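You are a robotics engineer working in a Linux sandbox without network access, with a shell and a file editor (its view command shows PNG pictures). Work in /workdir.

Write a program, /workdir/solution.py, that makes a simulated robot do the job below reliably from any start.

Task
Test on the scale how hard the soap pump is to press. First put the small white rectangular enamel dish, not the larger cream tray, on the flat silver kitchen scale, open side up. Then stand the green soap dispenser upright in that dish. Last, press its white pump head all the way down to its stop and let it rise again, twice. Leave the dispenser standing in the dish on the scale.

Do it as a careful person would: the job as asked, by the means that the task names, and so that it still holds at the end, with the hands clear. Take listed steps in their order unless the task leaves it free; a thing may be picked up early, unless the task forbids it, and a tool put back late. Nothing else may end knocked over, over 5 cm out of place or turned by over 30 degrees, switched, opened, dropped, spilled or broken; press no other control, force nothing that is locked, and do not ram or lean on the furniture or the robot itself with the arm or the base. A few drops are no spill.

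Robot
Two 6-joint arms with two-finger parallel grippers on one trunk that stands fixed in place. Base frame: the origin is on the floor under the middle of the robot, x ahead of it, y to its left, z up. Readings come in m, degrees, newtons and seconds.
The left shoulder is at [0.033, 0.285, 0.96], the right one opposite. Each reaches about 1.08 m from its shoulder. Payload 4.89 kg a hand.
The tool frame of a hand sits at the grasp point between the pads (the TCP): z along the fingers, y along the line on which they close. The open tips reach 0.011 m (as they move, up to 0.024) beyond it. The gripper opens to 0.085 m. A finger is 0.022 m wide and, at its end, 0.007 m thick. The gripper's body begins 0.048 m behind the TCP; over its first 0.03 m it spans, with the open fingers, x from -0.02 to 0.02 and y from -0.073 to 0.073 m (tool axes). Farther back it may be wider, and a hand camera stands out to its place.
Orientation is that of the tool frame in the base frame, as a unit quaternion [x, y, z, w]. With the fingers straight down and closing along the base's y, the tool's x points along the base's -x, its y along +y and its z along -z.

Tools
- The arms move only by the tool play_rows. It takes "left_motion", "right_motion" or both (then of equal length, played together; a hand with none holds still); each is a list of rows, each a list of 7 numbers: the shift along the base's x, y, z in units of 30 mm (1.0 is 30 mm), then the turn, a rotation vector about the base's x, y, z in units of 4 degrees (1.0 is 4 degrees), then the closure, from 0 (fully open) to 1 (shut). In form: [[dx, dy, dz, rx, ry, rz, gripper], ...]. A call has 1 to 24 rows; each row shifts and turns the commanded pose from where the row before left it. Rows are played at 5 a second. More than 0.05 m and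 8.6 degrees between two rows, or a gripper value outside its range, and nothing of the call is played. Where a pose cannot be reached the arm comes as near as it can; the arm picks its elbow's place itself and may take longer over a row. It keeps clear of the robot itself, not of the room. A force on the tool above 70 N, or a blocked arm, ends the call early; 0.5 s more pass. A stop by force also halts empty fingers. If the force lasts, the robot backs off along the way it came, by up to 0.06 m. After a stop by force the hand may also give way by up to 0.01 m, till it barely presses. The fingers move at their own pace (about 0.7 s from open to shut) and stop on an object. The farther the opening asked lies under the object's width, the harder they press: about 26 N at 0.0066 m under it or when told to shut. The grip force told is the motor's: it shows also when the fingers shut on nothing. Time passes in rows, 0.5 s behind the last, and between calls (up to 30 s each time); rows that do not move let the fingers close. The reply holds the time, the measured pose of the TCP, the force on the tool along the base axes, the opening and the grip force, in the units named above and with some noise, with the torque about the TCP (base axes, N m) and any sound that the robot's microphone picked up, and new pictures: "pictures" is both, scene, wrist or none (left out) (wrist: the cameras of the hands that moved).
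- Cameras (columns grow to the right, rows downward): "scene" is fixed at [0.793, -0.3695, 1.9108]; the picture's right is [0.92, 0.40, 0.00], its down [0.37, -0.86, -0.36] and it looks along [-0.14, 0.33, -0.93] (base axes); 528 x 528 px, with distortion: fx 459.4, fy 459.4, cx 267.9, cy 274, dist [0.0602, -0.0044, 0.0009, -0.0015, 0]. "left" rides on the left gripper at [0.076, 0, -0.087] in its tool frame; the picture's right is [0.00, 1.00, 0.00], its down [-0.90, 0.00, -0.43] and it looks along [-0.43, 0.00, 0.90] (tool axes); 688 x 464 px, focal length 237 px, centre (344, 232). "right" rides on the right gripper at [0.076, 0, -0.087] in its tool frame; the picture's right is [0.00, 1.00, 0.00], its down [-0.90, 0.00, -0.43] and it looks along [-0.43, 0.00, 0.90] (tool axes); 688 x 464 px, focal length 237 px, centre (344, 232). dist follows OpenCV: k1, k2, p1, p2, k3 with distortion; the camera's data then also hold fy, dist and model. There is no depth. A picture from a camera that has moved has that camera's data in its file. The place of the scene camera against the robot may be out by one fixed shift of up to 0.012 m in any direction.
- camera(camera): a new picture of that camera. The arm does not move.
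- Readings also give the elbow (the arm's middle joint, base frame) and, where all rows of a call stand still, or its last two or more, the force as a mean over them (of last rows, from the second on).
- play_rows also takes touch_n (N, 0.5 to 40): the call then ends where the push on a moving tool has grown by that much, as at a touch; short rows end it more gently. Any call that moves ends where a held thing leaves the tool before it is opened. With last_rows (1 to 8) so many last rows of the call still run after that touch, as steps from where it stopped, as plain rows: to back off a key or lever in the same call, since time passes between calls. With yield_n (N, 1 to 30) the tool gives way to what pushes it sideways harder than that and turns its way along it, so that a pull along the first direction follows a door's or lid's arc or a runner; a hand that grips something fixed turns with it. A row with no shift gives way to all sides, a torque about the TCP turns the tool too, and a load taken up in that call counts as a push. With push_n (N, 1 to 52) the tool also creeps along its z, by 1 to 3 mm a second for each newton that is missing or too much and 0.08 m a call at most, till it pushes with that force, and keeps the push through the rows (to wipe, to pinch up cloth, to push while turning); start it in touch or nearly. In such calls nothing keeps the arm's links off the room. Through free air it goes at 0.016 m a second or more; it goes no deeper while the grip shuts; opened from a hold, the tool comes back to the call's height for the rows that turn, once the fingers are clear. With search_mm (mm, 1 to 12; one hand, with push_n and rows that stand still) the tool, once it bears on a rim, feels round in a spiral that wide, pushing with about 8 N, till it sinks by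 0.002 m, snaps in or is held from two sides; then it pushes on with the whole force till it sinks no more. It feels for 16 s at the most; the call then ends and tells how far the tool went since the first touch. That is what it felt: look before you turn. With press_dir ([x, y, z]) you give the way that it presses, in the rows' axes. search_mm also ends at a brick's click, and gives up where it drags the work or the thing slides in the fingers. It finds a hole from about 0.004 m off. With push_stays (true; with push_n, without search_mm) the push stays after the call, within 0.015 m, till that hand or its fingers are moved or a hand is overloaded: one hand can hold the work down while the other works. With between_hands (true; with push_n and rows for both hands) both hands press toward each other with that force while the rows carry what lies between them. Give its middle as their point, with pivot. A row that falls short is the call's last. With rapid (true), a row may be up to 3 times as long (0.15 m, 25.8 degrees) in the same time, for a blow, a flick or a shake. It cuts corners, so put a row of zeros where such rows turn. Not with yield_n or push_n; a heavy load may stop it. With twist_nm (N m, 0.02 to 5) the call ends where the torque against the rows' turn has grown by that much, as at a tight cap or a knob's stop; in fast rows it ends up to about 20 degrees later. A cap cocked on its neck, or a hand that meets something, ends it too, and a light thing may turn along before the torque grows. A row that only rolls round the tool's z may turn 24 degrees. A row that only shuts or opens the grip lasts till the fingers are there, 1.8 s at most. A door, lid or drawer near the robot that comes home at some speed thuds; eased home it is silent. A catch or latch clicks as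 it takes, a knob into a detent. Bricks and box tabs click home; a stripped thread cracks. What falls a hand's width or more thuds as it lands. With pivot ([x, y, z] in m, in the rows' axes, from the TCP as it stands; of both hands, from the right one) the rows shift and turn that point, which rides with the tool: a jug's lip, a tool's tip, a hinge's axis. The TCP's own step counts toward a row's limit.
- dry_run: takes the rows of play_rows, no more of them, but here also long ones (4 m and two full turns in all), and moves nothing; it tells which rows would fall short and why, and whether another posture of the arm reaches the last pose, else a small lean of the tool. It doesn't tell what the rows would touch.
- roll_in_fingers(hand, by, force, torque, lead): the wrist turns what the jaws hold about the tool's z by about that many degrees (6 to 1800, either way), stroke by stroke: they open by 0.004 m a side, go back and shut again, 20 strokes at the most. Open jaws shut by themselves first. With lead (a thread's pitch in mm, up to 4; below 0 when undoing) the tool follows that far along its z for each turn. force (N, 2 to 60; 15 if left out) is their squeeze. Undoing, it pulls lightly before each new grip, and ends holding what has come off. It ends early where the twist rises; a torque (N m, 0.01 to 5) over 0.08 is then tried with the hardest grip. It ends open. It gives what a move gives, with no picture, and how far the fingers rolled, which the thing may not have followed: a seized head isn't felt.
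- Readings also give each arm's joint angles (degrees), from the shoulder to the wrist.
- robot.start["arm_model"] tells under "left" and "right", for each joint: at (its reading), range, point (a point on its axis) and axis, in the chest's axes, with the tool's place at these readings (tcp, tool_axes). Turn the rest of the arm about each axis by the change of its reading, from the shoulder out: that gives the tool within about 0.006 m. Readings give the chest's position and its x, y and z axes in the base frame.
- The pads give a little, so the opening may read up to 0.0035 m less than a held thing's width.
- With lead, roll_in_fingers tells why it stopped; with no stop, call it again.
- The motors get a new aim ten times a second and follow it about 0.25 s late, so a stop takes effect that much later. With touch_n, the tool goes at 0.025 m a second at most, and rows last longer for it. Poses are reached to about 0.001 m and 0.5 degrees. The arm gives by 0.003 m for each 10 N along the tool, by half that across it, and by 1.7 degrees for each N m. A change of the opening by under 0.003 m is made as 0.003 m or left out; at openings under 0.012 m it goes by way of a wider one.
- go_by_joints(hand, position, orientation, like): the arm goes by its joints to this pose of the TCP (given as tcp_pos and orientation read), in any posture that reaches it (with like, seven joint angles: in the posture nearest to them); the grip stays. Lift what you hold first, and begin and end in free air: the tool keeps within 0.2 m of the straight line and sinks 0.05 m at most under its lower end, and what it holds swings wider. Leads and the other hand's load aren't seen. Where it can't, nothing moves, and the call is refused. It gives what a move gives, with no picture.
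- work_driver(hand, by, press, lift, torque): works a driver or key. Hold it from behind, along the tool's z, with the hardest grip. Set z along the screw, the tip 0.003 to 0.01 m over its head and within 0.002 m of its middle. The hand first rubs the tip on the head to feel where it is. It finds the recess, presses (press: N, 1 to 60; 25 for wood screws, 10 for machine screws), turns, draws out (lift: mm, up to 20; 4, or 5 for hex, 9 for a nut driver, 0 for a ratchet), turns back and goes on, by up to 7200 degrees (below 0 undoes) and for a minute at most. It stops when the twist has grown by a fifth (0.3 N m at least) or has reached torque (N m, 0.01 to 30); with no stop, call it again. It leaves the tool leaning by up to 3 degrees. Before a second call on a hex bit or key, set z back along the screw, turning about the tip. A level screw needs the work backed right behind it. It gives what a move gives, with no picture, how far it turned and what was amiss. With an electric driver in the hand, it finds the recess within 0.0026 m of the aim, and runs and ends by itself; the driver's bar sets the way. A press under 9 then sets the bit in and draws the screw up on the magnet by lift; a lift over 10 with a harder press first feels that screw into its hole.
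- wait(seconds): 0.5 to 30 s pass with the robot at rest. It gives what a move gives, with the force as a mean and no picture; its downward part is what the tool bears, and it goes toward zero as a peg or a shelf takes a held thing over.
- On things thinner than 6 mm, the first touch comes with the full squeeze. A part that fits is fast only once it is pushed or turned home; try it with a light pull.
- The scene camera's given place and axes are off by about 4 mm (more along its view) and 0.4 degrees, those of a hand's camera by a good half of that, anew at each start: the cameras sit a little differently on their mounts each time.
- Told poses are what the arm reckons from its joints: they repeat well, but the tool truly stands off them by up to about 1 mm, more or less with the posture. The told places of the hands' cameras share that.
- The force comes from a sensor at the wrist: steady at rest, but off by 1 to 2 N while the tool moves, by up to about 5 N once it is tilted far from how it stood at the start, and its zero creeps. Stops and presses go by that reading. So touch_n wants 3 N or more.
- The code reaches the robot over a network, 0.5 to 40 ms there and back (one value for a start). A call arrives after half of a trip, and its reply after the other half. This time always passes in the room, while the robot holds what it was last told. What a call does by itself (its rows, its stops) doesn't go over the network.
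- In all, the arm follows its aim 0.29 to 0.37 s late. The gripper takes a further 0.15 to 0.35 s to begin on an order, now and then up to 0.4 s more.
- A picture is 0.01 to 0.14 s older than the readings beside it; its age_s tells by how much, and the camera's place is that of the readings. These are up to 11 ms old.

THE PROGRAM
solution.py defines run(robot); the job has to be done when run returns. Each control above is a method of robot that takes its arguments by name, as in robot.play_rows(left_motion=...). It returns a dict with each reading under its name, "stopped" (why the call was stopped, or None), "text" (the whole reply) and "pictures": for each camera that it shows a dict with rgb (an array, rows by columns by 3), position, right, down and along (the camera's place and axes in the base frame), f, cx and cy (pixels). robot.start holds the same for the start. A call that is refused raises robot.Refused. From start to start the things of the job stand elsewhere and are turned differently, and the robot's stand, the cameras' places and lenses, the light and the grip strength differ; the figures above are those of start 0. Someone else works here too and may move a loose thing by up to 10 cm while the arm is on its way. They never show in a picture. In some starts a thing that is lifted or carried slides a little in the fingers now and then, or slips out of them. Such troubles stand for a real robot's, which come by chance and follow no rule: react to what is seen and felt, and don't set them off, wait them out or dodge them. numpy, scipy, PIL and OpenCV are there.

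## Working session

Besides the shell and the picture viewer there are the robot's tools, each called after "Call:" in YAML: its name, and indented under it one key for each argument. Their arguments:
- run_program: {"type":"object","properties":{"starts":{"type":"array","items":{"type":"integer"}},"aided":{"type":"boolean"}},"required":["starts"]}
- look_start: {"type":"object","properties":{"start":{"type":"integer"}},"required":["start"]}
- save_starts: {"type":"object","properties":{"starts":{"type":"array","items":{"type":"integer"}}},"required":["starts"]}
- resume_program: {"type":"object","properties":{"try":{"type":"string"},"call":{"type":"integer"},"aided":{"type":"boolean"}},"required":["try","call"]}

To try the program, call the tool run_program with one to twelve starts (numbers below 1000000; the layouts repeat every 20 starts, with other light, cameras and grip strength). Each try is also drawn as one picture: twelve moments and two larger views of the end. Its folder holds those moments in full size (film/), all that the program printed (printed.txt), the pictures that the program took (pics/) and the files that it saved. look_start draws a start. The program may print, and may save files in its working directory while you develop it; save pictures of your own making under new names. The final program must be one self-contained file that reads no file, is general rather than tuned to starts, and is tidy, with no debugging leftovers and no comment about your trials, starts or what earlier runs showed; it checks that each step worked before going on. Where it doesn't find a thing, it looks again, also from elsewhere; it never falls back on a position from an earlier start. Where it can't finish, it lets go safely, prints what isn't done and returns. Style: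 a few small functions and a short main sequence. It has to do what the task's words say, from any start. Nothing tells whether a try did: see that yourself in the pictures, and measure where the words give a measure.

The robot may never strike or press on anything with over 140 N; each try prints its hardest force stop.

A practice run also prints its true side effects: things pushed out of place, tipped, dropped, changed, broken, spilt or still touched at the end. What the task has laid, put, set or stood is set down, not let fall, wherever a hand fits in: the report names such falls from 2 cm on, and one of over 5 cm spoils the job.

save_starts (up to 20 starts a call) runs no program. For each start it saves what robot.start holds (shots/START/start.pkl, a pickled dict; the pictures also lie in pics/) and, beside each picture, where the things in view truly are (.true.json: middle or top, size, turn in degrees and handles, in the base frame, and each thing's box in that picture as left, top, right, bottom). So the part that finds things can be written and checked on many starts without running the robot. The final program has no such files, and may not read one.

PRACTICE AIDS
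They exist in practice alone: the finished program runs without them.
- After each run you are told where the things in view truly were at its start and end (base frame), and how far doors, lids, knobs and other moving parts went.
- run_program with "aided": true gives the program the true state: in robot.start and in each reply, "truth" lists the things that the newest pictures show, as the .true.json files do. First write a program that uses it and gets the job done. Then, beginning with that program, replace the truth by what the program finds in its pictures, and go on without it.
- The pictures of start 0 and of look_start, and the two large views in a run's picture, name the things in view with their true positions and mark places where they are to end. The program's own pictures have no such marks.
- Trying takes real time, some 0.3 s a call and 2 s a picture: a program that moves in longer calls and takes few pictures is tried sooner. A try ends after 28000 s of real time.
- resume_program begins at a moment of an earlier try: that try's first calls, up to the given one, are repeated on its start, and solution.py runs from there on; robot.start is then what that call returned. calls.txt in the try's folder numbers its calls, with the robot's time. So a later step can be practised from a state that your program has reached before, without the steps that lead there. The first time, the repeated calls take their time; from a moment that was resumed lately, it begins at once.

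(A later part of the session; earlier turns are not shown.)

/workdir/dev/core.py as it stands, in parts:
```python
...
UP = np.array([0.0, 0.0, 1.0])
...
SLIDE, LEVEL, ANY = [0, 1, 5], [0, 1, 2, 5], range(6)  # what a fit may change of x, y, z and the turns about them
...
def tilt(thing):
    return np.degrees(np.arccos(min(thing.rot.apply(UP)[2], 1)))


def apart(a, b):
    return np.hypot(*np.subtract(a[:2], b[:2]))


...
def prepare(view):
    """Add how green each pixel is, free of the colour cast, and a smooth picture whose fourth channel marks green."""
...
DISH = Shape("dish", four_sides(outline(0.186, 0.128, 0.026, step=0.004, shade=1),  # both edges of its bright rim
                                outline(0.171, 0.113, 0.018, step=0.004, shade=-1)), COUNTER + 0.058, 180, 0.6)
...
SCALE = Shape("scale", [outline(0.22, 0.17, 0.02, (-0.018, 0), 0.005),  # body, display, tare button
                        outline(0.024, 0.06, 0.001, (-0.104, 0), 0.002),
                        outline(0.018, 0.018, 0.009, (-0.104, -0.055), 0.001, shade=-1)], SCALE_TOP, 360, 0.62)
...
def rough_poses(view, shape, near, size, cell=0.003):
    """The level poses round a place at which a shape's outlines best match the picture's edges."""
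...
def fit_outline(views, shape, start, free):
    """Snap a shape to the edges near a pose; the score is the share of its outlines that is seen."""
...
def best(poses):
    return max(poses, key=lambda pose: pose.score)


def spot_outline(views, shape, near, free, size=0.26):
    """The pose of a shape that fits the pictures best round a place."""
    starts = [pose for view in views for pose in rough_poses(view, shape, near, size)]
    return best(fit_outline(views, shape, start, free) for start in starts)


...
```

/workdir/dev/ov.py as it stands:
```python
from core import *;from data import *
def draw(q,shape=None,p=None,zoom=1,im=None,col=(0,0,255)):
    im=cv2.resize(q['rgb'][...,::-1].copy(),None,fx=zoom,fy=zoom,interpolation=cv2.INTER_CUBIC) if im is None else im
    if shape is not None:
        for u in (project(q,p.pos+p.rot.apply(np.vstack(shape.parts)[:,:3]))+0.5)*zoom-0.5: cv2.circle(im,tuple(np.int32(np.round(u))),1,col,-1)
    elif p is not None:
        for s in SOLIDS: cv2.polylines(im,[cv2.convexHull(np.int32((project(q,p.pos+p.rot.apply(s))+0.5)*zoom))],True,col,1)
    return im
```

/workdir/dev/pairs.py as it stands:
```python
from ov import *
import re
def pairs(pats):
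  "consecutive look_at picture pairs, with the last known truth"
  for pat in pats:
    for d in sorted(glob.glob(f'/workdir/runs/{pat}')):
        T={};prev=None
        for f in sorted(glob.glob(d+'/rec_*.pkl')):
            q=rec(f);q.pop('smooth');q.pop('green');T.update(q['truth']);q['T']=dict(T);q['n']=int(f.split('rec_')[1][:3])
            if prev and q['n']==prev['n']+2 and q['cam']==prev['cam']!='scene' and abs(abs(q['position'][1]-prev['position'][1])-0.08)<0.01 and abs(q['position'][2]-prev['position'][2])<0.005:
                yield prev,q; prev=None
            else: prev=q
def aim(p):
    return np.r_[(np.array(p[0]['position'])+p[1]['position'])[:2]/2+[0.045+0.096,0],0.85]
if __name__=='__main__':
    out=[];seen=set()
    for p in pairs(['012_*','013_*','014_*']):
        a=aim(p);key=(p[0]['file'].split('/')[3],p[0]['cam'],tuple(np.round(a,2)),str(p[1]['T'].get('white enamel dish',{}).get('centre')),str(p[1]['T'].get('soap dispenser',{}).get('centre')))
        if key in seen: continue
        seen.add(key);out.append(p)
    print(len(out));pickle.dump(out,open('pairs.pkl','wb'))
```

Call:
run_program:
  starts: [60,61,62,63,64,65,68]
  aided: true

```text
start 60: the program ran to its end; ended at 267 s after 135 calls; force stops 0; side effects: none; picture: runs/032_start60/film.png
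truly, at the start (base frame, m): white enamel dish middle [0.77, -0.343, 0.883], turned -91.0 degrees; kitchen scale pan top [0.698, 0.08, 0.868], turned -90.0 degrees; soap dispenser middle [0.868, 0.283, 0.918], turned -57.0 degrees; soap dispenser pump middle [0.863, 0.291, 1.008], slid to -0.0 (shut 0.0, open 0.013); kitchen scale tare button middle [0.594, 0.025, 0.869], slid to -0.0 (shut 0.0, open 0.002); kitchen scale middle [0.68, 0.08, 0.859], turned -90.0 degrees
truly, at the end (base frame, m): white enamel dish middle [0.699, 0.077, 0.891], turned -90.0 degrees; kitchen scale pan top [0.698, 0.08, 0.868], turned -90.0 degrees; soap dispenser middle [0.7, 0.082, 0.94], turned -5.0 degrees; soap dispenser pump middle [0.69, 0.083, 1.03], slid to -0.0 (shut 0.0, open 0.013); glass tumbler middle [0.602, -0.354, 0.901], turned -90.0 degrees; glass tumbler middle [0.596, -0.268, 0.901], turned -90.0 degrees
truly, parts that move: soap dispenser pump slides from 0 (shut) to 13 (open) mm: -0 at the start, -0 to 13 on the way, -0 at the end; kitchen scale tare button slides from 0 (shut) to 2 (open) mm: -0 at the start, -0 to -0 on the way, -0 at the end; top linen unit drawer slides from 0 (shut) to 495 (open) mm: 0 at the start, 0 to 0 on the way, 0 at the end; water heat dial turns from 0 (shut) to 120 (open) degrees: 0 at the start, 0 to 0 on the way, 0 at the end; blue spray trigger turns from 0 (shut) to 20 (open) degrees: -0 at the start, -0 to -0 on the way, -0 at the end; warm water key slides from 0 (shut) to 3 (open) mm: -0 at the start, -0 to -0 on the way, -0 at the end; green spray trigger turns from 0 (shut) to 20 (open) degrees: -0 at the start, -0 to -0 on the way, -0 at the end; tap spout turns from 0 (shut) to -55 (open) degrees: 0 at the start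, 0 to 0 on the way, 0 at the end
Setback in putting the dish on the scale: the dish slipped out of the fingers.
Setback in standing the dispenser in the dish: the dispenser has moved.
Done. The pump reached its stop at no more than 16 N.

start 61: the program ran to its end; ended at 209 s after 108 calls; force stops 0; side effects: none; picture: runs/032_start61/film.png
truly, at the start (base frame, m): white enamel dish middle [0.77, -0.293, 0.883], turned -91.0 degrees; kitchen scale pan top [0.698, 0.13, 0.868], turned -90.0 degrees; soap dispenser middle [0.762, 0.279, 0.918], turned 136.0 degrees; soap dispenser pump middle [0.769, 0.272, 1.008], slid to -0.0 (shut 0.0, open 0.013); glass tumbler middle [0.596, -0.218, 0.901], turned -90.0 degrees; glass tumbler middle [0.603, -0.304, 0.901], turned -90.0 degrees; kitchen scale tare button middle [0.594, 0.075, 0.869], slid to -0.0 (shut 0.0, open 0.002); kitchen scale middle [0.68, 0.13, 0.859], turned -90.0 degrees; tall white cup middle [0.736, -0.115, 0.909], turned -90.0 degrees; wire draining rack middle [0.723, -0.27, 0.853], turned -90.0 degrees
truly, at the end (base frame, m): white enamel dish middle [0.699, 0.124, 0.891], turned -89.0 degrees; kitchen scale pan top [0.698, 0.13, 0.868], turned -90.0 degrees; soap dispenser middle [0.699, 0.119, 0.94], turned 168.0 degrees; soap dispenser pump middle [0.709, 0.117, 1.03], slid to -0.0 (shut 0.0, open 0.013); glass tumbler middle [0.603, -0.304, 0.901], turned -90.0 degrees; glass tumbler middle [0.596, -0.218, 0.901], turned -90.0 degrees
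truly, parts that move: soap dispenser pump slides from 0 (shut) to 13 (open) mm: -0 at the start, -0 to 13 on the way, -0 at the end; kitchen scale tare button slides from 0 (shut) to 2 (open) mm: -0 at the start, -0 to -0 on the way, -0 at the end; top linen unit drawer slides from 0 (shut) to 495 (open) mm: 0 at the start, 0 to 0 on the way, 0 at the end; blue spray trigger turns from 0 (shut) to 20 (open) degrees: -0 at the start, -0 to -0 on the way, -0 at the end; tap spout turns from 0 (shut) to -55 (open) degrees: 0 at the start, 0 to 0 on the way, 0 at the end; tap lever turns from 0 (shut) to 50 (open) degrees: 0 at the start, 0 to 0 on the way, 0 at the end; water heat dial turns from 0 (shut) to 120 (open) degrees: 0 at the start, 0 to 0 on the way, 0 at the end; warm water key slides from 0 (shut) to 3 (open) mm: -0 at the start, -0 to -0 on the way, -0 at the end
Setback in standing the dispenser in the dish: the dispenser has moved.
Done. The pump reached its stop at no more than 16 N.

start 62: the program ran to its end; ended at 234 s after 134 calls; force stops 0; side effects: none; picture: runs/032_start62/film.png
truly, at the start (base frame, m): white enamel dish middle [0.77, -0.293, 0.883], turned -91.0 degrees; kitchen scale pan top [0.698, 0.13, 0.868], turned -90.0 degrees; soap dispenser middle [0.617, 0.364, 0.918], turned 56.0 degrees; soap dispenser pump middle [0.612, 0.356, 1.008], slid to -0.0 (shut 0.0, open 0.013); glass tumbler middle [0.596, -0.218, 0.901], turned -90.0 degrees; glass tumbler middle [0.602, -0.304, 0.901], turned -90.0 degrees; tall white cup middle [0.736, -0.115, 0.909], turned -90.0 degrees
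truly, at the end (base frame, m): white enamel dish middle [0.7, 0.128, 0.891], turned -90.0 degrees; kitchen scale pan top [0.698, 0.13, 0.868], turned -90.0 degrees; soap dispenser middle [0.705, 0.13, 0.94], turned 6.0 degrees; soap dispenser pump middle [0.695, 0.129, 1.03], slid to -0.0 (shut 0.0, open 0.013); glass tumbler middle [0.602, -0.304, 0.901], turned -90.0 degrees; glass tumbler middle [0.596, -0.218, 0.901], turned -90.0 degrees
truly, parts that move: soap dispenser pump slides from 0 (shut) to 13 (open) mm: -0 at the start, -0 to 13 on the way, -0 at the end; kitchen scale tare button slides from 0 (shut) to 2 (open) mm: -0 at the start, -0 to -0 on the way, -0 at the end; top linen unit drawer slides from 0 (shut) to 495 (open) mm: 0 at the start, 0 to 0 on the way, 0 at the end; tap spout turns from 0 (shut) to -55 (open) degrees: 0 at the start, 0 to 0 on the way, 0 at the end; blue spray trigger turns from 0 (shut) to 20 (open) degrees: -0 at the start, -0 to -0 on the way, -0 at the end; tap lever turns from 0 (shut) to 50 (open) degrees: 0 at the start, 0 to 0 on the way, 0 at the end; water heat dial turns from 0 (shut) to 120 (open) degrees: 0 at the start, 0 to 0 on the way, 0 at the end; rinse water key slides from 0 (shut) to 3 (open) mm: -0 at the start, -0 to -0 on the way, -0 at the end
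Setback in putting the dish on the scale: the dish has moved.
Done. The pump reached its stop at no more than 16 N.

start 63: the program ran to its end; ended at 198 s after 102 calls; force stops 0; side effects: none; picture: runs/032_start63/film.png
truly, at the start (base frame, m): white enamel dish middle [0.72, -0.293, 0.883], turned -91.0 degrees; kitchen scale pan top [0.648, 0.13, 0.868], turned -90.0 degrees; soap dispenser middle [0.688, 0.396, 0.918], turned -57.0 degrees; soap dispenser pump middle [0.683, 0.404, 1.008], slid to -0.0 (shut 0.0, open 0.013); glass tumbler middle [0.546, -0.218, 0.901], turned -90.0 degrees
truly, at the end (base frame, m): white enamel dish middle [0.708, 0.084, 0.891], turned -90.0 degrees; kitchen scale pan top [0.648, 0.13, 0.868], turned -90.0 degrees; soap dispenser middle [0.711, 0.083, 0.94], turned -7.0 degrees; soap dispenser pump middle [0.701, 0.084, 1.03], slid to -0.0 (shut 0.0, open 0.013); glass tumbler middle [0.553, -0.304, 0.901], turned -90.0 degrees; glass tumbler middle [0.546, -0.218, 0.901], turned -90.0 degrees; tap spout middle [0.81, -0.526, 1.194], turned to 0.0 degrees (shut 0.0, open -55.0)
truly, parts that move: soap dispenser pump slides from 0 (shut) to 13 (open) mm: -0 at the start, -0 to 13 on the way, -0 at the end; tap spout turns from 0 (shut) to -55 (open) degrees: 0 at the start, 0 to 0 on the way, 0 at the end; kitchen scale tare button slides from 0 (shut) to 2 (open) mm: -0 at the start, -0 to -0 on the way, -0 at the end; top linen unit drawer slides from 0 (shut) to 495 (open) mm: 0 at the start, 0 to 0 on the way, 0 at the end; water heat dial turns from 0 (shut) to 120 (open) degrees: 0 at the start, 0 to 0 on the way, 0 at the end; blue spray trigger turns from 0 (shut)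 to 20 (open) degrees: -0 at the start, -0 to -0 on the way, -0 at the end; green spray trigger turns from 0 (shut) to 20 (open) degrees: -0 at the start, -0 to -0 on the way, -0 at the end; tap lever turns from 0 (shut) to 50 (open) degrees: 0 at the start, 0 to 0 on the way, 0 at the end
Done. The pump reached its stop at no more than 20 N.

start 64: the program ran to its end; ended at 255 s after 153 calls; force stops 0; side effects: none; picture: runs/032_start64/film.png
truly, at the start (base frame, m): white enamel dish middle [0.77, -0.343, 0.883], turned -91.0 degrees; kitchen scale pan top [0.698, 0.08, 0.868], turned -90.0 degrees; soap dispenser middle [0.794, 0.23, 0.918], turned -114.0 degrees; soap dispenser pump middle [0.798, 0.239, 1.008], slid to -0.0 (shut 0.0, open 0.013); glass tumbler middle [0.596, -0.268, 0.901], turned -90.0 degrees; glass tumbler middle [0.602, -0.354, 0.901], turned -90.0 degrees; tall white cup middle [0.736, -0.165, 0.909], turned -90.0 degrees
truly, at the end (base frame, m): white enamel dish middle [0.7, 0.077, 0.891], turned -90.0 degrees; kitchen scale pan top [0.698, 0.08, 0.868], turned -90.0 degrees; soap dispenser middle [0.697, 0.075, 0.94], turned -177.0 degrees; soap dispenser pump middle [0.707, 0.075, 1.03], slid to -0.0 (shut 0.0, open 0.013); glass tumbler middle [0.602, -0.354, 0.901], turned -90.0 degrees; glass tumbler middle [0.596, -0.268, 0.901], turned -90.0 degrees
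truly, parts that move: soap dispenser pump slides from 0 (shut) to 13 (open) mm: -0 at the start, -0 to 13 on the way, -0 at the end; kitchen scale tare button slides from 0 (shut) to 2 (open) mm: -0 at the start, -0 to -0 on the way, -0 at the end; top linen unit drawer slides from 0 (shut) to 495 (open) mm: 0 at the start, 0 to 0 on the way, 0 at the end; tap spout turns from 0 (shut) to -55 (open) degrees: 0 at the start, 0 to 0 on the way, 0 at the end; water heat dial turns from 0 (shut) to 120 (open) degrees: 0 at the start, 0 to 0 on the way, 0 at the end; blue spray trigger turns from 0 (shut) to 20 (open) degrees: -0 at the start, -0 to -0 on the way, -0 at the end; tap lever turns from 0 (shut) to 50 (open) degrees: 0 at the start, 0 to 0 on the way, 0 at the end; pure water key slides from 0 (shut) to 3 (open) mm: -0 at the start, -0 to -0 on the way, -0 at the end
Done. The pump reached its stop at no more than 16 N.

start 65: the program ran to its end; ended at 285 s after 135 calls; force stops 0; side effects: none; picture: runs/032_start65/film.png
truly, at the start (base frame, m): white enamel dish middle [0.77, -0.393, 0.883], turned -91.0 degrees; kitchen scale pan top [0.698, 0.03, 0.868], turned -90.0 degrees; soap dispenser middle [0.703, 0.289, 0.918], turned 67.0 degrees; soap dispenser pump middle [0.699, 0.28, 1.008], slid to -0.0 (shut 0.0, open 0.013); kitchen scale tare button middle [0.594, -0.025, 0.869], slid to -0.0 (shut 0.0, open 0.002)
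truly, at the end (base frame, m): white enamel dish middle [0.7, 0.023, 0.891], turned -89.0 degrees; kitchen scale pan top [0.698, 0.03, 0.868], turned -90.0 degrees; soap dispenser middle [0.705, 0.021, 0.94], turned 4.0 degrees; soap dispenser pump middle [0.695, 0.02, 1.03], slid to -0.0 (shut 0.0, open 0.013); glass tumbler middle [0.602, -0.404, 0.901], turned -90.0 degrees; glass tumbler middle [0.596, -0.318, 0.901], turned -90.0 degrees
truly, parts that move: soap dispenser pump slides from 0 (shut) to 13 (open) mm: -0 at the start, -0 to 13 on the way, -0 at the end; kitchen scale tare button slides from 0 (shut) to 2 (open) mm: -0 at the start, -0 to -0 on the way, -0 at the end; top linen unit drawer slides from 0 (shut) to 495 (open) mm: 0 at the start, 0 to 0 on the way, 0 at the end; tap spout turns from 0 (shut) to -55 (open) degrees: 0 at the start, 0 to 0 on the way, 0 at the end; blue spray trigger turns from 0 (shut) to 20 (open) degrees: -0 at the start, -0 to -0 on the way, -0 at the end; green spray trigger turns from 0 (shut) to 20 (open) degrees: -0 at the start, -0 to -0 on the way, -0 at the end; tap lever turns from 0 (shut) to 50 (open) degrees: 0 at the start, 0 to 0 on the way, 0 at the end; water heat dial turns from 0 (shut) to 120 (open) degrees: 0 at the start, 0 to 0 on the way, 0 at the end
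Setback in standing the dispenser in the dish: the dispenser did not come to rest.
Done. The pump reached its stop at no more than 16 N.

start 68: the program ran to its end; ended at 678 s after 375 calls; force stops 0; side effects: none; picture: runs/032_start68/film.png
truly, at the start (base frame, m): white enamel dish middle [0.72, -0.393, 0.883], turned -91.0 degrees; kitchen scale pan top [0.648, 0.03, 0.868], turned -90.0 degrees; soap dispenser middle [0.842, 0.21, 0.918], turned -122.0 degrees; soap dispenser pump middle [0.847, 0.218, 1.008], slid to -0.0 (shut 0.0, open 0.013); kitchen scale tare button middle [0.544, -0.025, 0.869], slid to -0.0 (shut 0.0, open 0.002); kitchen scale middle [0.63, 0.03, 0.859], turned -90.0 degrees
truly, at the end (base frame, m): white enamel dish middle [0.652, 0.021, 0.891], turned -90.0 degrees; kitchen scale pan top [0.648, 0.03, 0.868], turned -90.0 degrees; soap dispenser middle [0.654, 0.024, 0.94], turned 180.0 degrees; soap dispenser pump middle [0.664, 0.024, 1.03], slid to -0.0 (shut 0.0, open 0.013); glass tumbler middle [0.553, -0.404, 0.901], turned -90.0 degrees; glass tumbler middle [0.546, -0.318, 0.901], turned -90.0 degrees
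truly, parts that move: soap dispenser pump slides from 0 (shut) to 13 (open) mm: -0 at the start, -0 to 13 on the way, -0 at the end; kitchen scale tare button slides from 0 (shut) to 2 (open) mm: -0 at the start, -0 to -0 on the way, -0 at the end; top linen unit drawer slides from 0 (shut) to 495 (open) mm: 0 at the start, 0 to 0 on the way, 0 at the end; blue spray trigger turns from 0 (shut) to 20 (open) degrees: -0 at the start, -0 to -0 on the way, -0 at the end; tap spout turns from 0 (shut) to -55 (open) degrees: 0 at the start, 0 to 0 on the way, 0 at the end; tap lever turns from 0 (shut) to 50 (open) degrees: 0 at the start, 0 to 0 on the way, 0 at the end; water heat dial turns from 0 (shut) to 120 (open) degrees: 0 at the start, 0 to 0 on the way, 0 at the end; rinse water key slides from 0 (shut) to 3 (open) mm: -0 at the start, -0 to -0 on the way, -0 at the end
Setback in putting the dish on the scale: the dish is not seen squarely on the scale.
Setback in putting the dish on the scale: the fingers did not get the dish.
Setback in putting the dish on the scale: the dish slipped out of the fingers.
Setback in putting the dish on the scale: the dish was not found.
Setback in putting the dish on the scale: the dish was not found.
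Setback in putting the dish on the scale: the dish slipped out of the fingers.
Setback in standing the dispenser in the dish: the dispenser slid in the fingers.
Done. The pump reached its stop at no more than 20 N.
```

```bash
cd /workdir/runs; f() { grep -vE "g 0.08|dry" $1/log.txt | sed -E 's/B \[[^]]*\] [-0-9.]+ [0-9]+ //; s/stopped in row//; s/the force on the tool.*/TOUCH/' | cut -c1-125; }; echo 63; f 032_start63 | sed -n '17,36p'; echo 65; f 032_start65 | grep -A16 "INJECT" | tail -3;  f 032_start65 | grep -B9 '!!!!'; echo 60; f 032_start60 | grep -m1 -B6 -A12 '!!!!'
```

```text
63
 21 34s r [697, -226, 1034] F [-1.3, -0.9, -0.7] g 0.034   
 22 38s r [696, -226, 965] F [-1.0, -0.4, -0.5] g 0.034 {'touch_n': 6}  
 23 pic right x1 gl0.00 D [0.72, -0.293, 0.883] -91.0 0
      fit_outline dish [721, -294, 904] h-1 t0 s0.64 ERR [1, -1, -2] y-0 tt0
 24 42s r [722, -240, 890] F [-0.8, -0.4, -0.6] g 0.034 {'touch_n': 6}  
 25 44s r [722, -240, 890] F [-1.0, -0.2, 0.4] g 0.0032   
 27 49s r [722, -239, 1063] F [-1.0, -1.0, -4.4] g 0.0032   
 28 53s r [669, 12, 1062] F [-1.3, -1.3, -2.8] g 0.0032   
 29 pic right x1 gl0.00 D [0.668, -0.045, 1.048] -90.0 2
      spot_outline scale [897, 120, 877] h-88 t0 s0.36 ERR [249, -10, 9] y-88 ttNone
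 30 57s r [708, 142, 1063] F [-0.5, -1.2, -3.7] g 0.0032   
 31 60s r [709, 143, 951] F [-0.2, -0.8, -1.8] g 0.0032   
 32 66s r [709, 142, 912] F [-0.6, -0.1, -0.9] g 0.0032 {'touch_n': 3}  
 33 67s r [709, 142, 911] F [-0.6, -0.9, -0.9] g 0.0032 {'touch_n': 3}  4 (right hand): TOUCH
 34 69s r [708, 142, 911] F [-0.6, 0.2, 0.4] g 0.0032   
 35 70s r [708, 142, 910] F [0.0, 0.9, 1.6] g 0.0032   
 36 73s r [708, 142, 910] F [-1.4, -1.1, -0.6] g 0.034   
 37 76s r [691, 153, 964] F [-0.8, -1.4, -1.3] g 0.034   
 38 78s r [690, 153, 1090] F [-0.9, -1.5, -1.2] g 0.034   
 40 pic right x1 gl0.01 D [0.708, 0.084, 0.891] -90.0 0
65
 58 pic left x1 gl0.00 D [0.7, 0.023, 0.891] -89.0 0
      spot_outline dish [694, 34, 909] h1 t0 s0.34 ERR [-6, 11, -5] y0 tt0
 59 pic left x1 gl0.00 D [0.7, 0.023, 0.891] -89.0 0
 56 112s l [694, 259, 1087] F [-0.1, 0.6, -2.8] g 0.0316   
 57 117s l [668, 70, 1088] F [-0.5, 0.4, -2.5] g 0.0307   
 58 pic left x1 gl0.00 D [0.7, 0.023, 0.891] -89.0 0
      spot_outline dish [694, 34, 909] h1 t0 s0.34 ERR [-6, 11, -5] y0 tt0
 59 pic left x1 gl0.00 D [0.7, 0.023, 0.891] -89.0 0
      in-hand bottle [665, 79, 939] h9 t6 s0.93 ERR [-2, -1, -9] y-1 tt4
 60 119s l [665, 75, 1088] F [-0.7, -0.6, -3.0] g 0.0307   
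 61 124s l [666, 74, 1056] F [0.0, 0.1, -2.3] g 0.0307 {'touch_n': 3}  20 (left hand): TOUCH
 62 126s l [665, 74, 1055] F [0.7, 0.1, 2.3] g 0.0307   
!!!! the dispenser did not come to rest
60
 19 38s r [744, -272, 970] F [-0.1, 0.6, 0.9] g 0.0343 {'touch_n': 6}  
 20 pic right x1 gl0.00 D [0.77, -0.343, 0.883] -91.0 0
      fit_outline dish [768, -339, 908] h-1 t0 s0.59 ERR [-2, 3, 2] y-0 tt0
 21 43s r [768, -286, 895] F [0.4, 0.3, 1.0] g 0.0343 {'touch_n': 6}  
 22 45s r [768, -286, 895] F [0.3, -0.2, 2.6] g 0.0033   
 24 47s r [768, -286, 997] F [0.0, 0.9, 0.5] g 0.0   10 (right hand): the held thing left the tool; the commanded pose is now
!!!! the dish slipped out of the fingers
 25 48s r [768, -286, 997] F [-0.1, 0.8, 0.5] g 0.0   
 26 51s r [768, -286, 1090] F [0.0, 0.3, 0.3] g 0.0   
 29 pic right x1 gl0.00 D [0.77, -0.337, 0.883] -92.0 0
 31 pic right x1 gl0.00 D [0.77, -0.337, 0.883] -92.0 0
      spot_outline scale [697, 82, 870] h0 t0 s0.85 ERR [-1, 2, 2] y0 ttNone
      spot_outline dish [624, 82, 896] h88 t15 s0.21 ERR [-144, 413, -10] y-90 tt0
 33 pic scene x1 gl0.00 D [0.77, -0.337, 0.883] -92.0 0
      spot_outline dish [764, -339, 908] h-2 t0 s0.85 ERR [-6, -2, 2] y0 tt0
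 35 pic right x1 gl0.00 D [0.77, -0.337, 0.883] -92.0 0
 37 pic right x1 gl0.00 D [0.77, -0.337, 0.883] -92.0 0
      spot_outline dish [768, -335, 909] h-2 t0 s0.77 ERR [-2, 2, 3] y0 tt0
 39 pic right x1 gl0.00 D [0.77, -0.337, 0.883] -92.0 0
```

```bash
cd /workdir/runs; f() { grep -vE "g 0.08|dry" $1/log.txt | sed -E 's/B \[[^]]*\] [-0-9.]+ [0-9]+ //; s/stopped in row//; s/the force on the tool.*/TOUCH/' | cut -c1-115; }; f 032_start68 | awk '/!!!!/{n++} n>=1 && n<7' | awk '/ pic /{d=$0; sub(/.* D/,"D",d); if (d!=p) print; p=d; next} {print}' | grep -v "outline scale" | head -110
```

```text
!!!! the dish is not seen squarely on the scale
 46 pic right x1 gl0.05 D [0.611, 0.205, 0.873] -70.0 0
      spot_outline dish [573, 30, 898] h90 t26 s0.24 ERR [-28, -173, 5] y70 tt0
      spot_outline dish [608, 199, 908] h20 t0 s0.60 ERR [-3, -6, 12] y0 tt0
      spot_outline dish [599, 197, 894] h22 t8 s0.50 ERR [-11, -6, -1] y2 tt0
      spot_outline dish [605, 27, 908] h-0 t3 s0.22 ERR [-6, -177, 12] y-20 tt0
      spot_outline dish [662, -368, 905] h-89 t8 s0.49 ERR [54, -573, 9] y71 tt0
      spot_outline dish [759, -367, 902] h-89 t1 s0.42 ERR [149, -572, 6] y71 tt0
      spot_outline dish [589, -7, 912] h0 t6 s0.24 ERR [-24, -211, 16] y-20 tt0
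      spot_outline dish [745, -328, 905] h-2 t7 s0.27 ERR [133, -536, 9] y-22 tt0
      spot_outline dish [601, 197, 891] h19 t5 s0.53 ERR [-8, -7, -5] y-1 tt0
      spot_outline dish [611, 202, 889] h20 t1 s0.84 ERR [0, -3, -7] y-0 tt0
      spot_outline dish [611, 201, 894] h20 t1 s0.80 ERR [0, -4, -2] y0 tt0
      spot_outline tray [613, 4, 901] h90 t0 s0.32
 90 158s l [566, 256, 1026] F [-0.4, 0.8, 0.0] g 0.0341   
 91 162s l [565, 256, 956] F [-1.8, 1.0, -0.3] g 0.0341 {'touch_n': 6}  
      fit_outline dish [612, 201, 895] h20 t1 s0.66 ERR [1, -4, -1] y-0 tt0
 93 166s l [592, 252, 882] F [-3.4, 1.9, 4.1] g 0.0341 {'touch_n': 6}  
 94 169s l [592, 251, 881] F [-0.8, 1.3, 0.1] g 0.0   
 95 171s l [592, 251, 882] F [-1.2, 2.1, 2.8] g 0.0335   
 96 173s l [572, 256, 937] F [-1.0, 0.9, -0.8] g 0.0341   
 97 176s l [573, 255, 1090] F [-1.0, 1.4, -0.1] g 0.0341   
101 pic right x2 gl0.00 D [0.606, 0.279, 0.873] -68.0 0
      spot_outline dish [603, 43, 909] h-2 t16 s0.24 ERR [3, -238, 14] y-24 tt0
      spot_outline dish [603, 272, 908] h22 t0 s0.59 ERR [-3, -7, 12] y-0 tt0
      spot_outline dish [607, 276, 890] h21 t1 s0.76 ERR [1, -3, -6] y-1 tt0
      spot_outline dish [606, 275, 894] h21 t1 s0.79 ERR [0, -4, -2] y-1 tt0
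      spot_outline tray [613, 20, 895] h90 t0 s0.31
115 212s l [608, 203, 1027] F [-1.1, 1.9, 0.3] g 0.0341   
116 216s l [608, 204, 956] F [-0.4, 0.6, 0.5] g 0.0341 {'touch_n': 6}  
      fit_outline dish [607, 276, 894] h22 t1 s0.59 ERR [0, -3, -2] y0 tt0
118 221s l [626, 224, 880] F [-0.4, 0.9, 1.0] g 0.0341 {'touch_n': 6}  
119 223s l [626, 225, 882] F [-0.6, 0.7, 2.9] g 0.0032   
121 225s l [625, 225, 972] F [-0.8, 0.8, 0.5] g 0.0   10 (left hand): the held thing left the tool; the commanded p
!!!! the dish slipped out of the fingers
122 226s l [625, 225, 972] F [-0.5, 1.3, 0.7] g 0.0   
123 228s l [625, 225, 1090] F [-0.9, 0.7, 0.1] g 0.0   
126 pic right x1 gl0.00 D [0.604, 0.281, 0.873] -70.0 0
      spot_outline dish [603, 40, 910] h-1 t13 s0.24 ERR [4, -242, 15] y-21 tt0
      spot_outline dish [601, 275, 908] h20 t0 s0.62 ERR [-3, -6, 12] y-0 tt0
      spot_outline dish [592, 273, 894] h21 t8 s0.48 ERR [-11, -5, -2] y1 tt0
      spot_outline dish [605, 35, 923] h2 t2 s0.25 ERR [2, -245, 27] y-18 tt0
      spot_outline dish [662, -368, 906] h-89 t9 s0.48 ERR [61, -649, 11] y71 tt0
      spot_outline dish [759, -367, 901] h-89 t1 s0.40 ERR [155, -648, 5] y71 tt0
      spot_outline dish [602, 6, 919] h-0 t1 s0.31 ERR [-3, -275, 23] y-20 tt0
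      spot_outline dish [745, -329, 904] h-2 t7 s0.26 ERR [141, -613, 8] y-22 tt0
      spot_outline dish [587, 268, 895] h17 t7 s0.39 ERR [-14, -13, -1] y-3 tt0
      spot_outline dish [789, 252, 916] h-5 t5 s0.27 ERR [186, -30, 20] y-25 tt0
      spot_outline dish [612, 40, 914] h-0 t1 s0.22 ERR [9, -241, 18] y-20 tt0
      spot_outline dish [601, 275, 908] h20 t0 s0.61 ERR [-3, -6, 12] y-0 tt0
      spot_outline dish [594, 275, 892] h21 t5 s0.50 ERR [-8, -4, -4] y1 tt0
      spot_outline dish [606, 34, 920] h4 t5 s0.25 ERR [3, -246, 24] y-16 tt0
      spot_outline dish [662, -368, 906] h-89 t9 s0.48 ERR [61, -649, 10] y71 tt0
      spot_outline dish [760, -367, 901] h-90 t1 s0.39 ERR [156, -648, 5] y70 tt0
      spot_outline dish [601, 6, 919] h-0 t0 s0.31 ERR [-3, -275, 23] y-20 tt0
      spot_outline dish [888, -179, 906] h-88 t4 s0.17 ERR [286, -460, 10] y72 tt0
      spot_outline dish [590, 250, 908] h20 t5 s0.36 ERR [-15, -30, 12] y-0 tt0
      spot_outline dish [788, 253, 916] h-6 t6 s0.27 ERR [186, -30, 20] y-26 tt0
      spot_outline dish [604, 39, 913] h0 t10 s0.23 ERR [4, -242, 17] y-20 tt0
      spot_outline dish [601, 275, 908] h20 t0 s0.61 ERR [-3, -6, 12] y-0 tt0
      spot_outline dish [605, 279, 889] h19 t1 s0.82 ERR [1, -2, -7] y-1 tt0
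      spot_outline dish [604, 278, 894] h19 t1 s0.79 ERR [0, -3, -2] y-1 tt0
      spot_outline tray [615, 11, 882] h90 t0 s0.32
220 389s l [559, 334, 1027] F [-0.6, 1.3, 0.4] g 0.0341   
221 393s l [559, 334, 956] F [-1.2, 1.3, 1.2] g 0.0341 {'touch_n': 6}  
      fit_outline dish [605, 278, 895] h19 t1 s0.65 ERR [0, -3, -1] y-1 tt0
223 398s l [586, 329, 881] F [-0.7, 1.3, -0.7] g 0.0341 {'touch_n': 6}  
224 400s l [586, 329, 881] F [-0.7, 1.8, 1.0] g 0.0032   
226 403s l [586, 329, 996] F [-0.6, 0.5, 0.0] g 0.0   12 (left hand): the held thing left the tool; the commanded p
!!!! the dish slipped out of the fingers
227 404s l [586, 329, 996] F [-0.7, 0.5, 0.5] g 0.0   
228 406s l [586, 329, 1090] F [-1.2, 0.5, -0.2] g 0.0   
231 pic right x1 gl0.00 D [0.606, 0.28, 0.873] -74.0 0
      spot_outline dish [605, 41, 911] h-2 t12 s0.25 ERR [3, -240, 16] y-18 tt0
      spot_outline dish [603, 273, 908] h16 t0 s0.63 ERR [-3, -7, 12] y0 tt0
      spot_outline dish [596, 274, 892] h17 t5 s0.51 ERR [-8, -5, -4] y1 tt0
      spot_outline dish [607, 12, 907] h6 t17 s0.24 ERR [6, -263, 12] y-10 tt0
      spot_outline dish [662, -368, 905] h-89 t8 s0.46 ERR [59, -648, 9] y75 tt0
      spot_outline dish [759, -367, 902] h-89 t1 s0.40 ERR [153, -647, 6] y75 tt0
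      spot_outline dish [602, 6, 919] h0 t1 s0.30 ERR [-5, -273, 23] y-16 tt0
      spot_outline dish [878, -186, 919] h-85 t3 s0.17 ERR [270, -465, 23] y79 tt0
      spot_outline dish [597, 273, 890] h13 t5 s0.52 ERR [-7, -7, -6] y-3 tt0
      spot_outline dish [607, 277, 889] h15 t1 s0.83 ERR [0, -3, -7] y-1 tt0
      spot_outline dish [606, 276, 894] h16 t1 s0.80 ERR [0, -4, -2] y-0 tt0
      spot_outline tray [616, 11, 881] h90 t0 s0.32
276 480s l [564, 335, 1027] F [-0.7, 0.6, -0.2] g 0.0341   
277 484s l [565, 335, 956] F [-1.2, 1.0, 1.0] g 0.0341 {'touch_n': 6}  
      fit_outline dish [606, 277, 896] h15 t1 s0.67 ERR [0, -4, 0] y-1 tt0
279 489s l [591, 328, 880] F [-0.8, 0.9, 0.8] g 0.0341 {'touch_n': 6}  
280 491s l [590, 328, 880] F [-0.1, 1.0, 2.3] g 0.0032   
282 495s l [590, 329, 1062] F [-0.6, 0.8, -3.6] g 0.0036   
283 501s l [650, 80, 1062] F [-1.0, 0.8, -3.4] g 0.0036   
284 504s l [650, 81, 951] F [-0.4, 0.9, -3.2] g 0.0036   
285 508s l [649, 81, 924] F [-0.7, 1.7, -2.5] g 0.0036 {'touch_n': 3}  17 (left hand): TOUCH
286 510s l [649, 81, 924] F [-0.8, 2.2, -0.9] g 0.0036   
287 512s l [649, 81, 922] F [-1.4, 0.8, 0.3] g 0.0341   
288 514s l [631, 91, 979] F [-0.8, 0.6, -0.2] g 0.0341   
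289 516s l [631, 91, 1091] F [-0.8, 1.7, -0.3] g 0.0341   
291 pic left x1 gl0.00 D [0.651, 0.021, 0.891] -90.0 0
      spot_outline dish [651, 18, 912] h-0 t1 s0.80 ERR [0, -4, -2] y-0 tt0
      spot_dispenser bottle [841, 206, 850] h56 t0 s0.87 ERR [-1, -4, 0] y-2 tt0
      refit_dispenser bottle [845, 208, 850] h58 t0 s0.90 ERR [3, -2, 0] y-0 tt0
303 533s l [842, 206, 1049] F [0.8, -0.4, 0.7] g 0.0592   
304 537s l [845, 208, 974] F [0.4, -0.1, 0.7] g 0.0592 {'touch_n': 6}  
305 539s l [844, 208, 974] F [-0.1, 0.0, 0.7] g 0.0304   
306 542s l [845, 208, 1014] F [0.0, 1.2, 1.5] g 0.022 {'touch_n': 15}  
!!!! the dispenser slid in the fingers
307 543s l [845, 208, 1014] F [0.2, 0.7, 1.0] g 0.022   
308 545s l [845, 208, 1018] F [0.3, 0.6, -2.4] g 0.022   
309 547s l [845, 208, 1014] F [0.7, 0.2, 2.0] g 0.022 {'touch_n': 3}  7 (left hand): TOUCH
```

```bash
cd /workdir/dev; sed -i "s/q\['n'\]==prev\['n'\]+2/q.get('n0',q['n']-1)==prev['n']+1/" pairs.py; cat > t20.py <<'E'
from pairs import *
import core
from multiprocessing import Pool
cv2.setNumThreads(1)
P=[p for p in pairs(['032_start68']) if p[1]['T']['white enamel dish']['centre'][2]<0.88 and apart(aim(p),p[1]['T']['white enamel dish']['centre'])<0.2]
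def so(views,shape,near,free,mode):
    starts=[pose for v in views for pose in rough_poses(v,shape,near,0.26)]
    if mode==1: starts=[fit_outline(views,shape,s,LEVEL) for s in starts]
    if mode==2: starts=[pose for v,dz in zip(views,(-0.012,0.004)) for pose in rough_poses(v,shape._replace(height=shape.height+dz),near,0.26)]
    if mode==3: starts=[pose for v in views for dz in (-0.012,0.004) for pose in rough_poses(v,shape._replace(height=shape.height+dz),near,0.26)]
    r=best(fit_outline(views,shape,s,free) for s in starts)
    if mode==4: r=best([r,fit_outline(views,shape,r,free)])
    return r
def one(p):
    v=[prepare(x) for x in p];d=p[1]['T']['white enamel dish'];o=f"{p[0]['n']:3d} {p[0]['cam']} {apart(aim(p),d['centre']):.2f}"
    for m in range(5):
        s=so(v,DISH,aim(p),ANY,m);o+=f" | {s.score:.2f} e{np.abs(s.pos-0.023*s.rot.apply(UP)-d['centre']).max()*1000:3.0f} t{tilt(s):2.0f}"
    return o
with Pool() as pool: print('\n'.join(pool.map(one,P)))
p=P[1];v=[prepare(x) for x in p];s=so(v,DISH,aim(p),ANY,0)
cv2.imwrite('a.png',np.hstack([draw(x,DISH,s,2)[100:700,300:1076] for x in v]))
E
python t20.py; cat > t21.py <<'E'
from pairs import *
from multiprocessing import Pool
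cv2.setNumThreads(1)
P=[p for p in pairs(['030_*','032_start63']) if p[1]['T']['white enamel dish']['centre'][2]>0.888 and apart(aim(p),p[1]['T']['white enamel dish']['centre'])<0.06]
def one(p):
    v=[prepare(x) for x in p];T=p[1]['T'];s=spot_outline(v,SCALE,aim(p),LEVEL)
    return f"{p[0]['file'][22:26]}{p[0]['cam'][0]} {s.score:.2f}/{apart(s.pos,T['kitchen scale pan']['top'])*1000:.0f}"
with Pool() as pool: print('; '.join(pool.map(one,P)))
E
python t21.py
```

```text
 41 right 0.00 | 0.79 e  7 t 1 | 0.80 e  7 t 1 | 0.80 e  7 t 1 | 0.80 e  7 t 1 | 0.80 e  7 t 1
 46 right 0.18 | 0.24 e174 t24 | 0.30 e167 t 3 | 0.80 e  9 t 1 | 0.80 e  9 t 1 | 0.24 e173 t27
 53 right 0.01 | 0.80 e  7 t 1 | 0.81 e  7 t 1 | 0.81 e  7 t 1 | 0.81 e  7 t 1 | 0.80 e  7 t 1
 57 right 0.18 | 0.22 e176 t 2 | 0.28 e167 t 3 | 0.79 e  9 t 1 | 0.79 e  9 t 1 | 0.22 e176 t 2
 78 right 0.13 | 0.53 e  8 t 6 | 0.77 e  7 t 1 | 0.53 e  8 t 5 | 0.77 e  7 t 1 | 0.53 e  8 t 5
 82 right 0.01 | 0.83 e  7 t 1 | 0.83 e  7 t 1 | 0.83 e  7 t 1 | 0.84 e  7 t 1 | 0.83 e  7 t 1
 87 left 0.00 | 0.80 e  4 t 1 | 0.80 e  4 t 1 | 0.79 e  4 t 1 | 0.79 e  4 t 1 | 0.80 e  4 t 1
107 right 0.01 | 0.79 e  7 t 1 | 0.81 e  7 t 1 | 0.80 e  7 t 1 | 0.81 e  7 t 1 | 0.81 e  7 t 1
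112 left 0.00 | 0.79 e  4 t 1 | 0.79 e  4 t 1 | 0.79 e  4 t 1 | 0.79 e  4 t 1 | 0.79 e  4 t 1
132 right 0.01 | 0.48 e 11 t 9 | 0.81 e  7 t 1 | 0.82 e  7 t 1 | 0.82 e  7 t 1 | 0.48 e 11 t 9
172 right 0.01 | 0.50 e  8 t 5 | 0.82 e  7 t 1 | 0.82 e  7 t 1 | 0.82 e  7 t 1 | 0.82 e  7 t 1
212 right 0.01 | 0.49 e 10 t 8 | 0.82 e  7 t 1 | 0.82 e  7 t 1 | 0.82 e  7 t 1 | 0.49 e 10 t 8
217 left 0.00 | 0.79 e  3 t 1 | 0.79 e  3 t 1 | 0.79 e  3 t 1 | 0.79 e  3 t 1 | 0.79 e  3 t 1
237 right 0.01 | 0.51 e  8 t 5 | 0.84 e  7 t 1 | 0.84 e  7 t 1 | 0.84 e  7 t 1 | 0.84 e  7 t 1
268 right 0.01 | 0.82 e  7 t 1 | 0.82 e  7 t 1 | 0.82 e  7 t 1 | 0.82 e  7 t 1 | 0.82 e  7 t 1
273 left 0.00 | 0.80 e  4 t 1 | 0.80 e  4 t 1 | 0.80 e  4 t 1 | 0.80 e  4 t 1 | 0.80 e  4 t 1
t105r 0.66/4; t105l 0.75/2; t105l 0.74/2; t215r 0.74/1; t215l 0.75/2; t215l 0.76/2; t216r 0.72/4; t216l 0.74/4; t216l 0.74/4; t239r 0.73/6; t239l 0.74/2; t239l 0.75/2; t258r 0.77/3; t258l 0.78/5; t258l 0.78/5; t272r 0.76/0; t272l 0.76/7; t272l 0.75/7; t287r 0.73/2; t287l 0.73/2; t287l 0.73/2; t290r 0.72/2; t290l 0.72/2; t290l 0.74/2; t294r 0.75/2; t294r 0.77/2; t294l 0.76/5; t294l 0.76/5; t63/r 0.38/163; t63/l 0.44/103; t63/l 0.45/104
```

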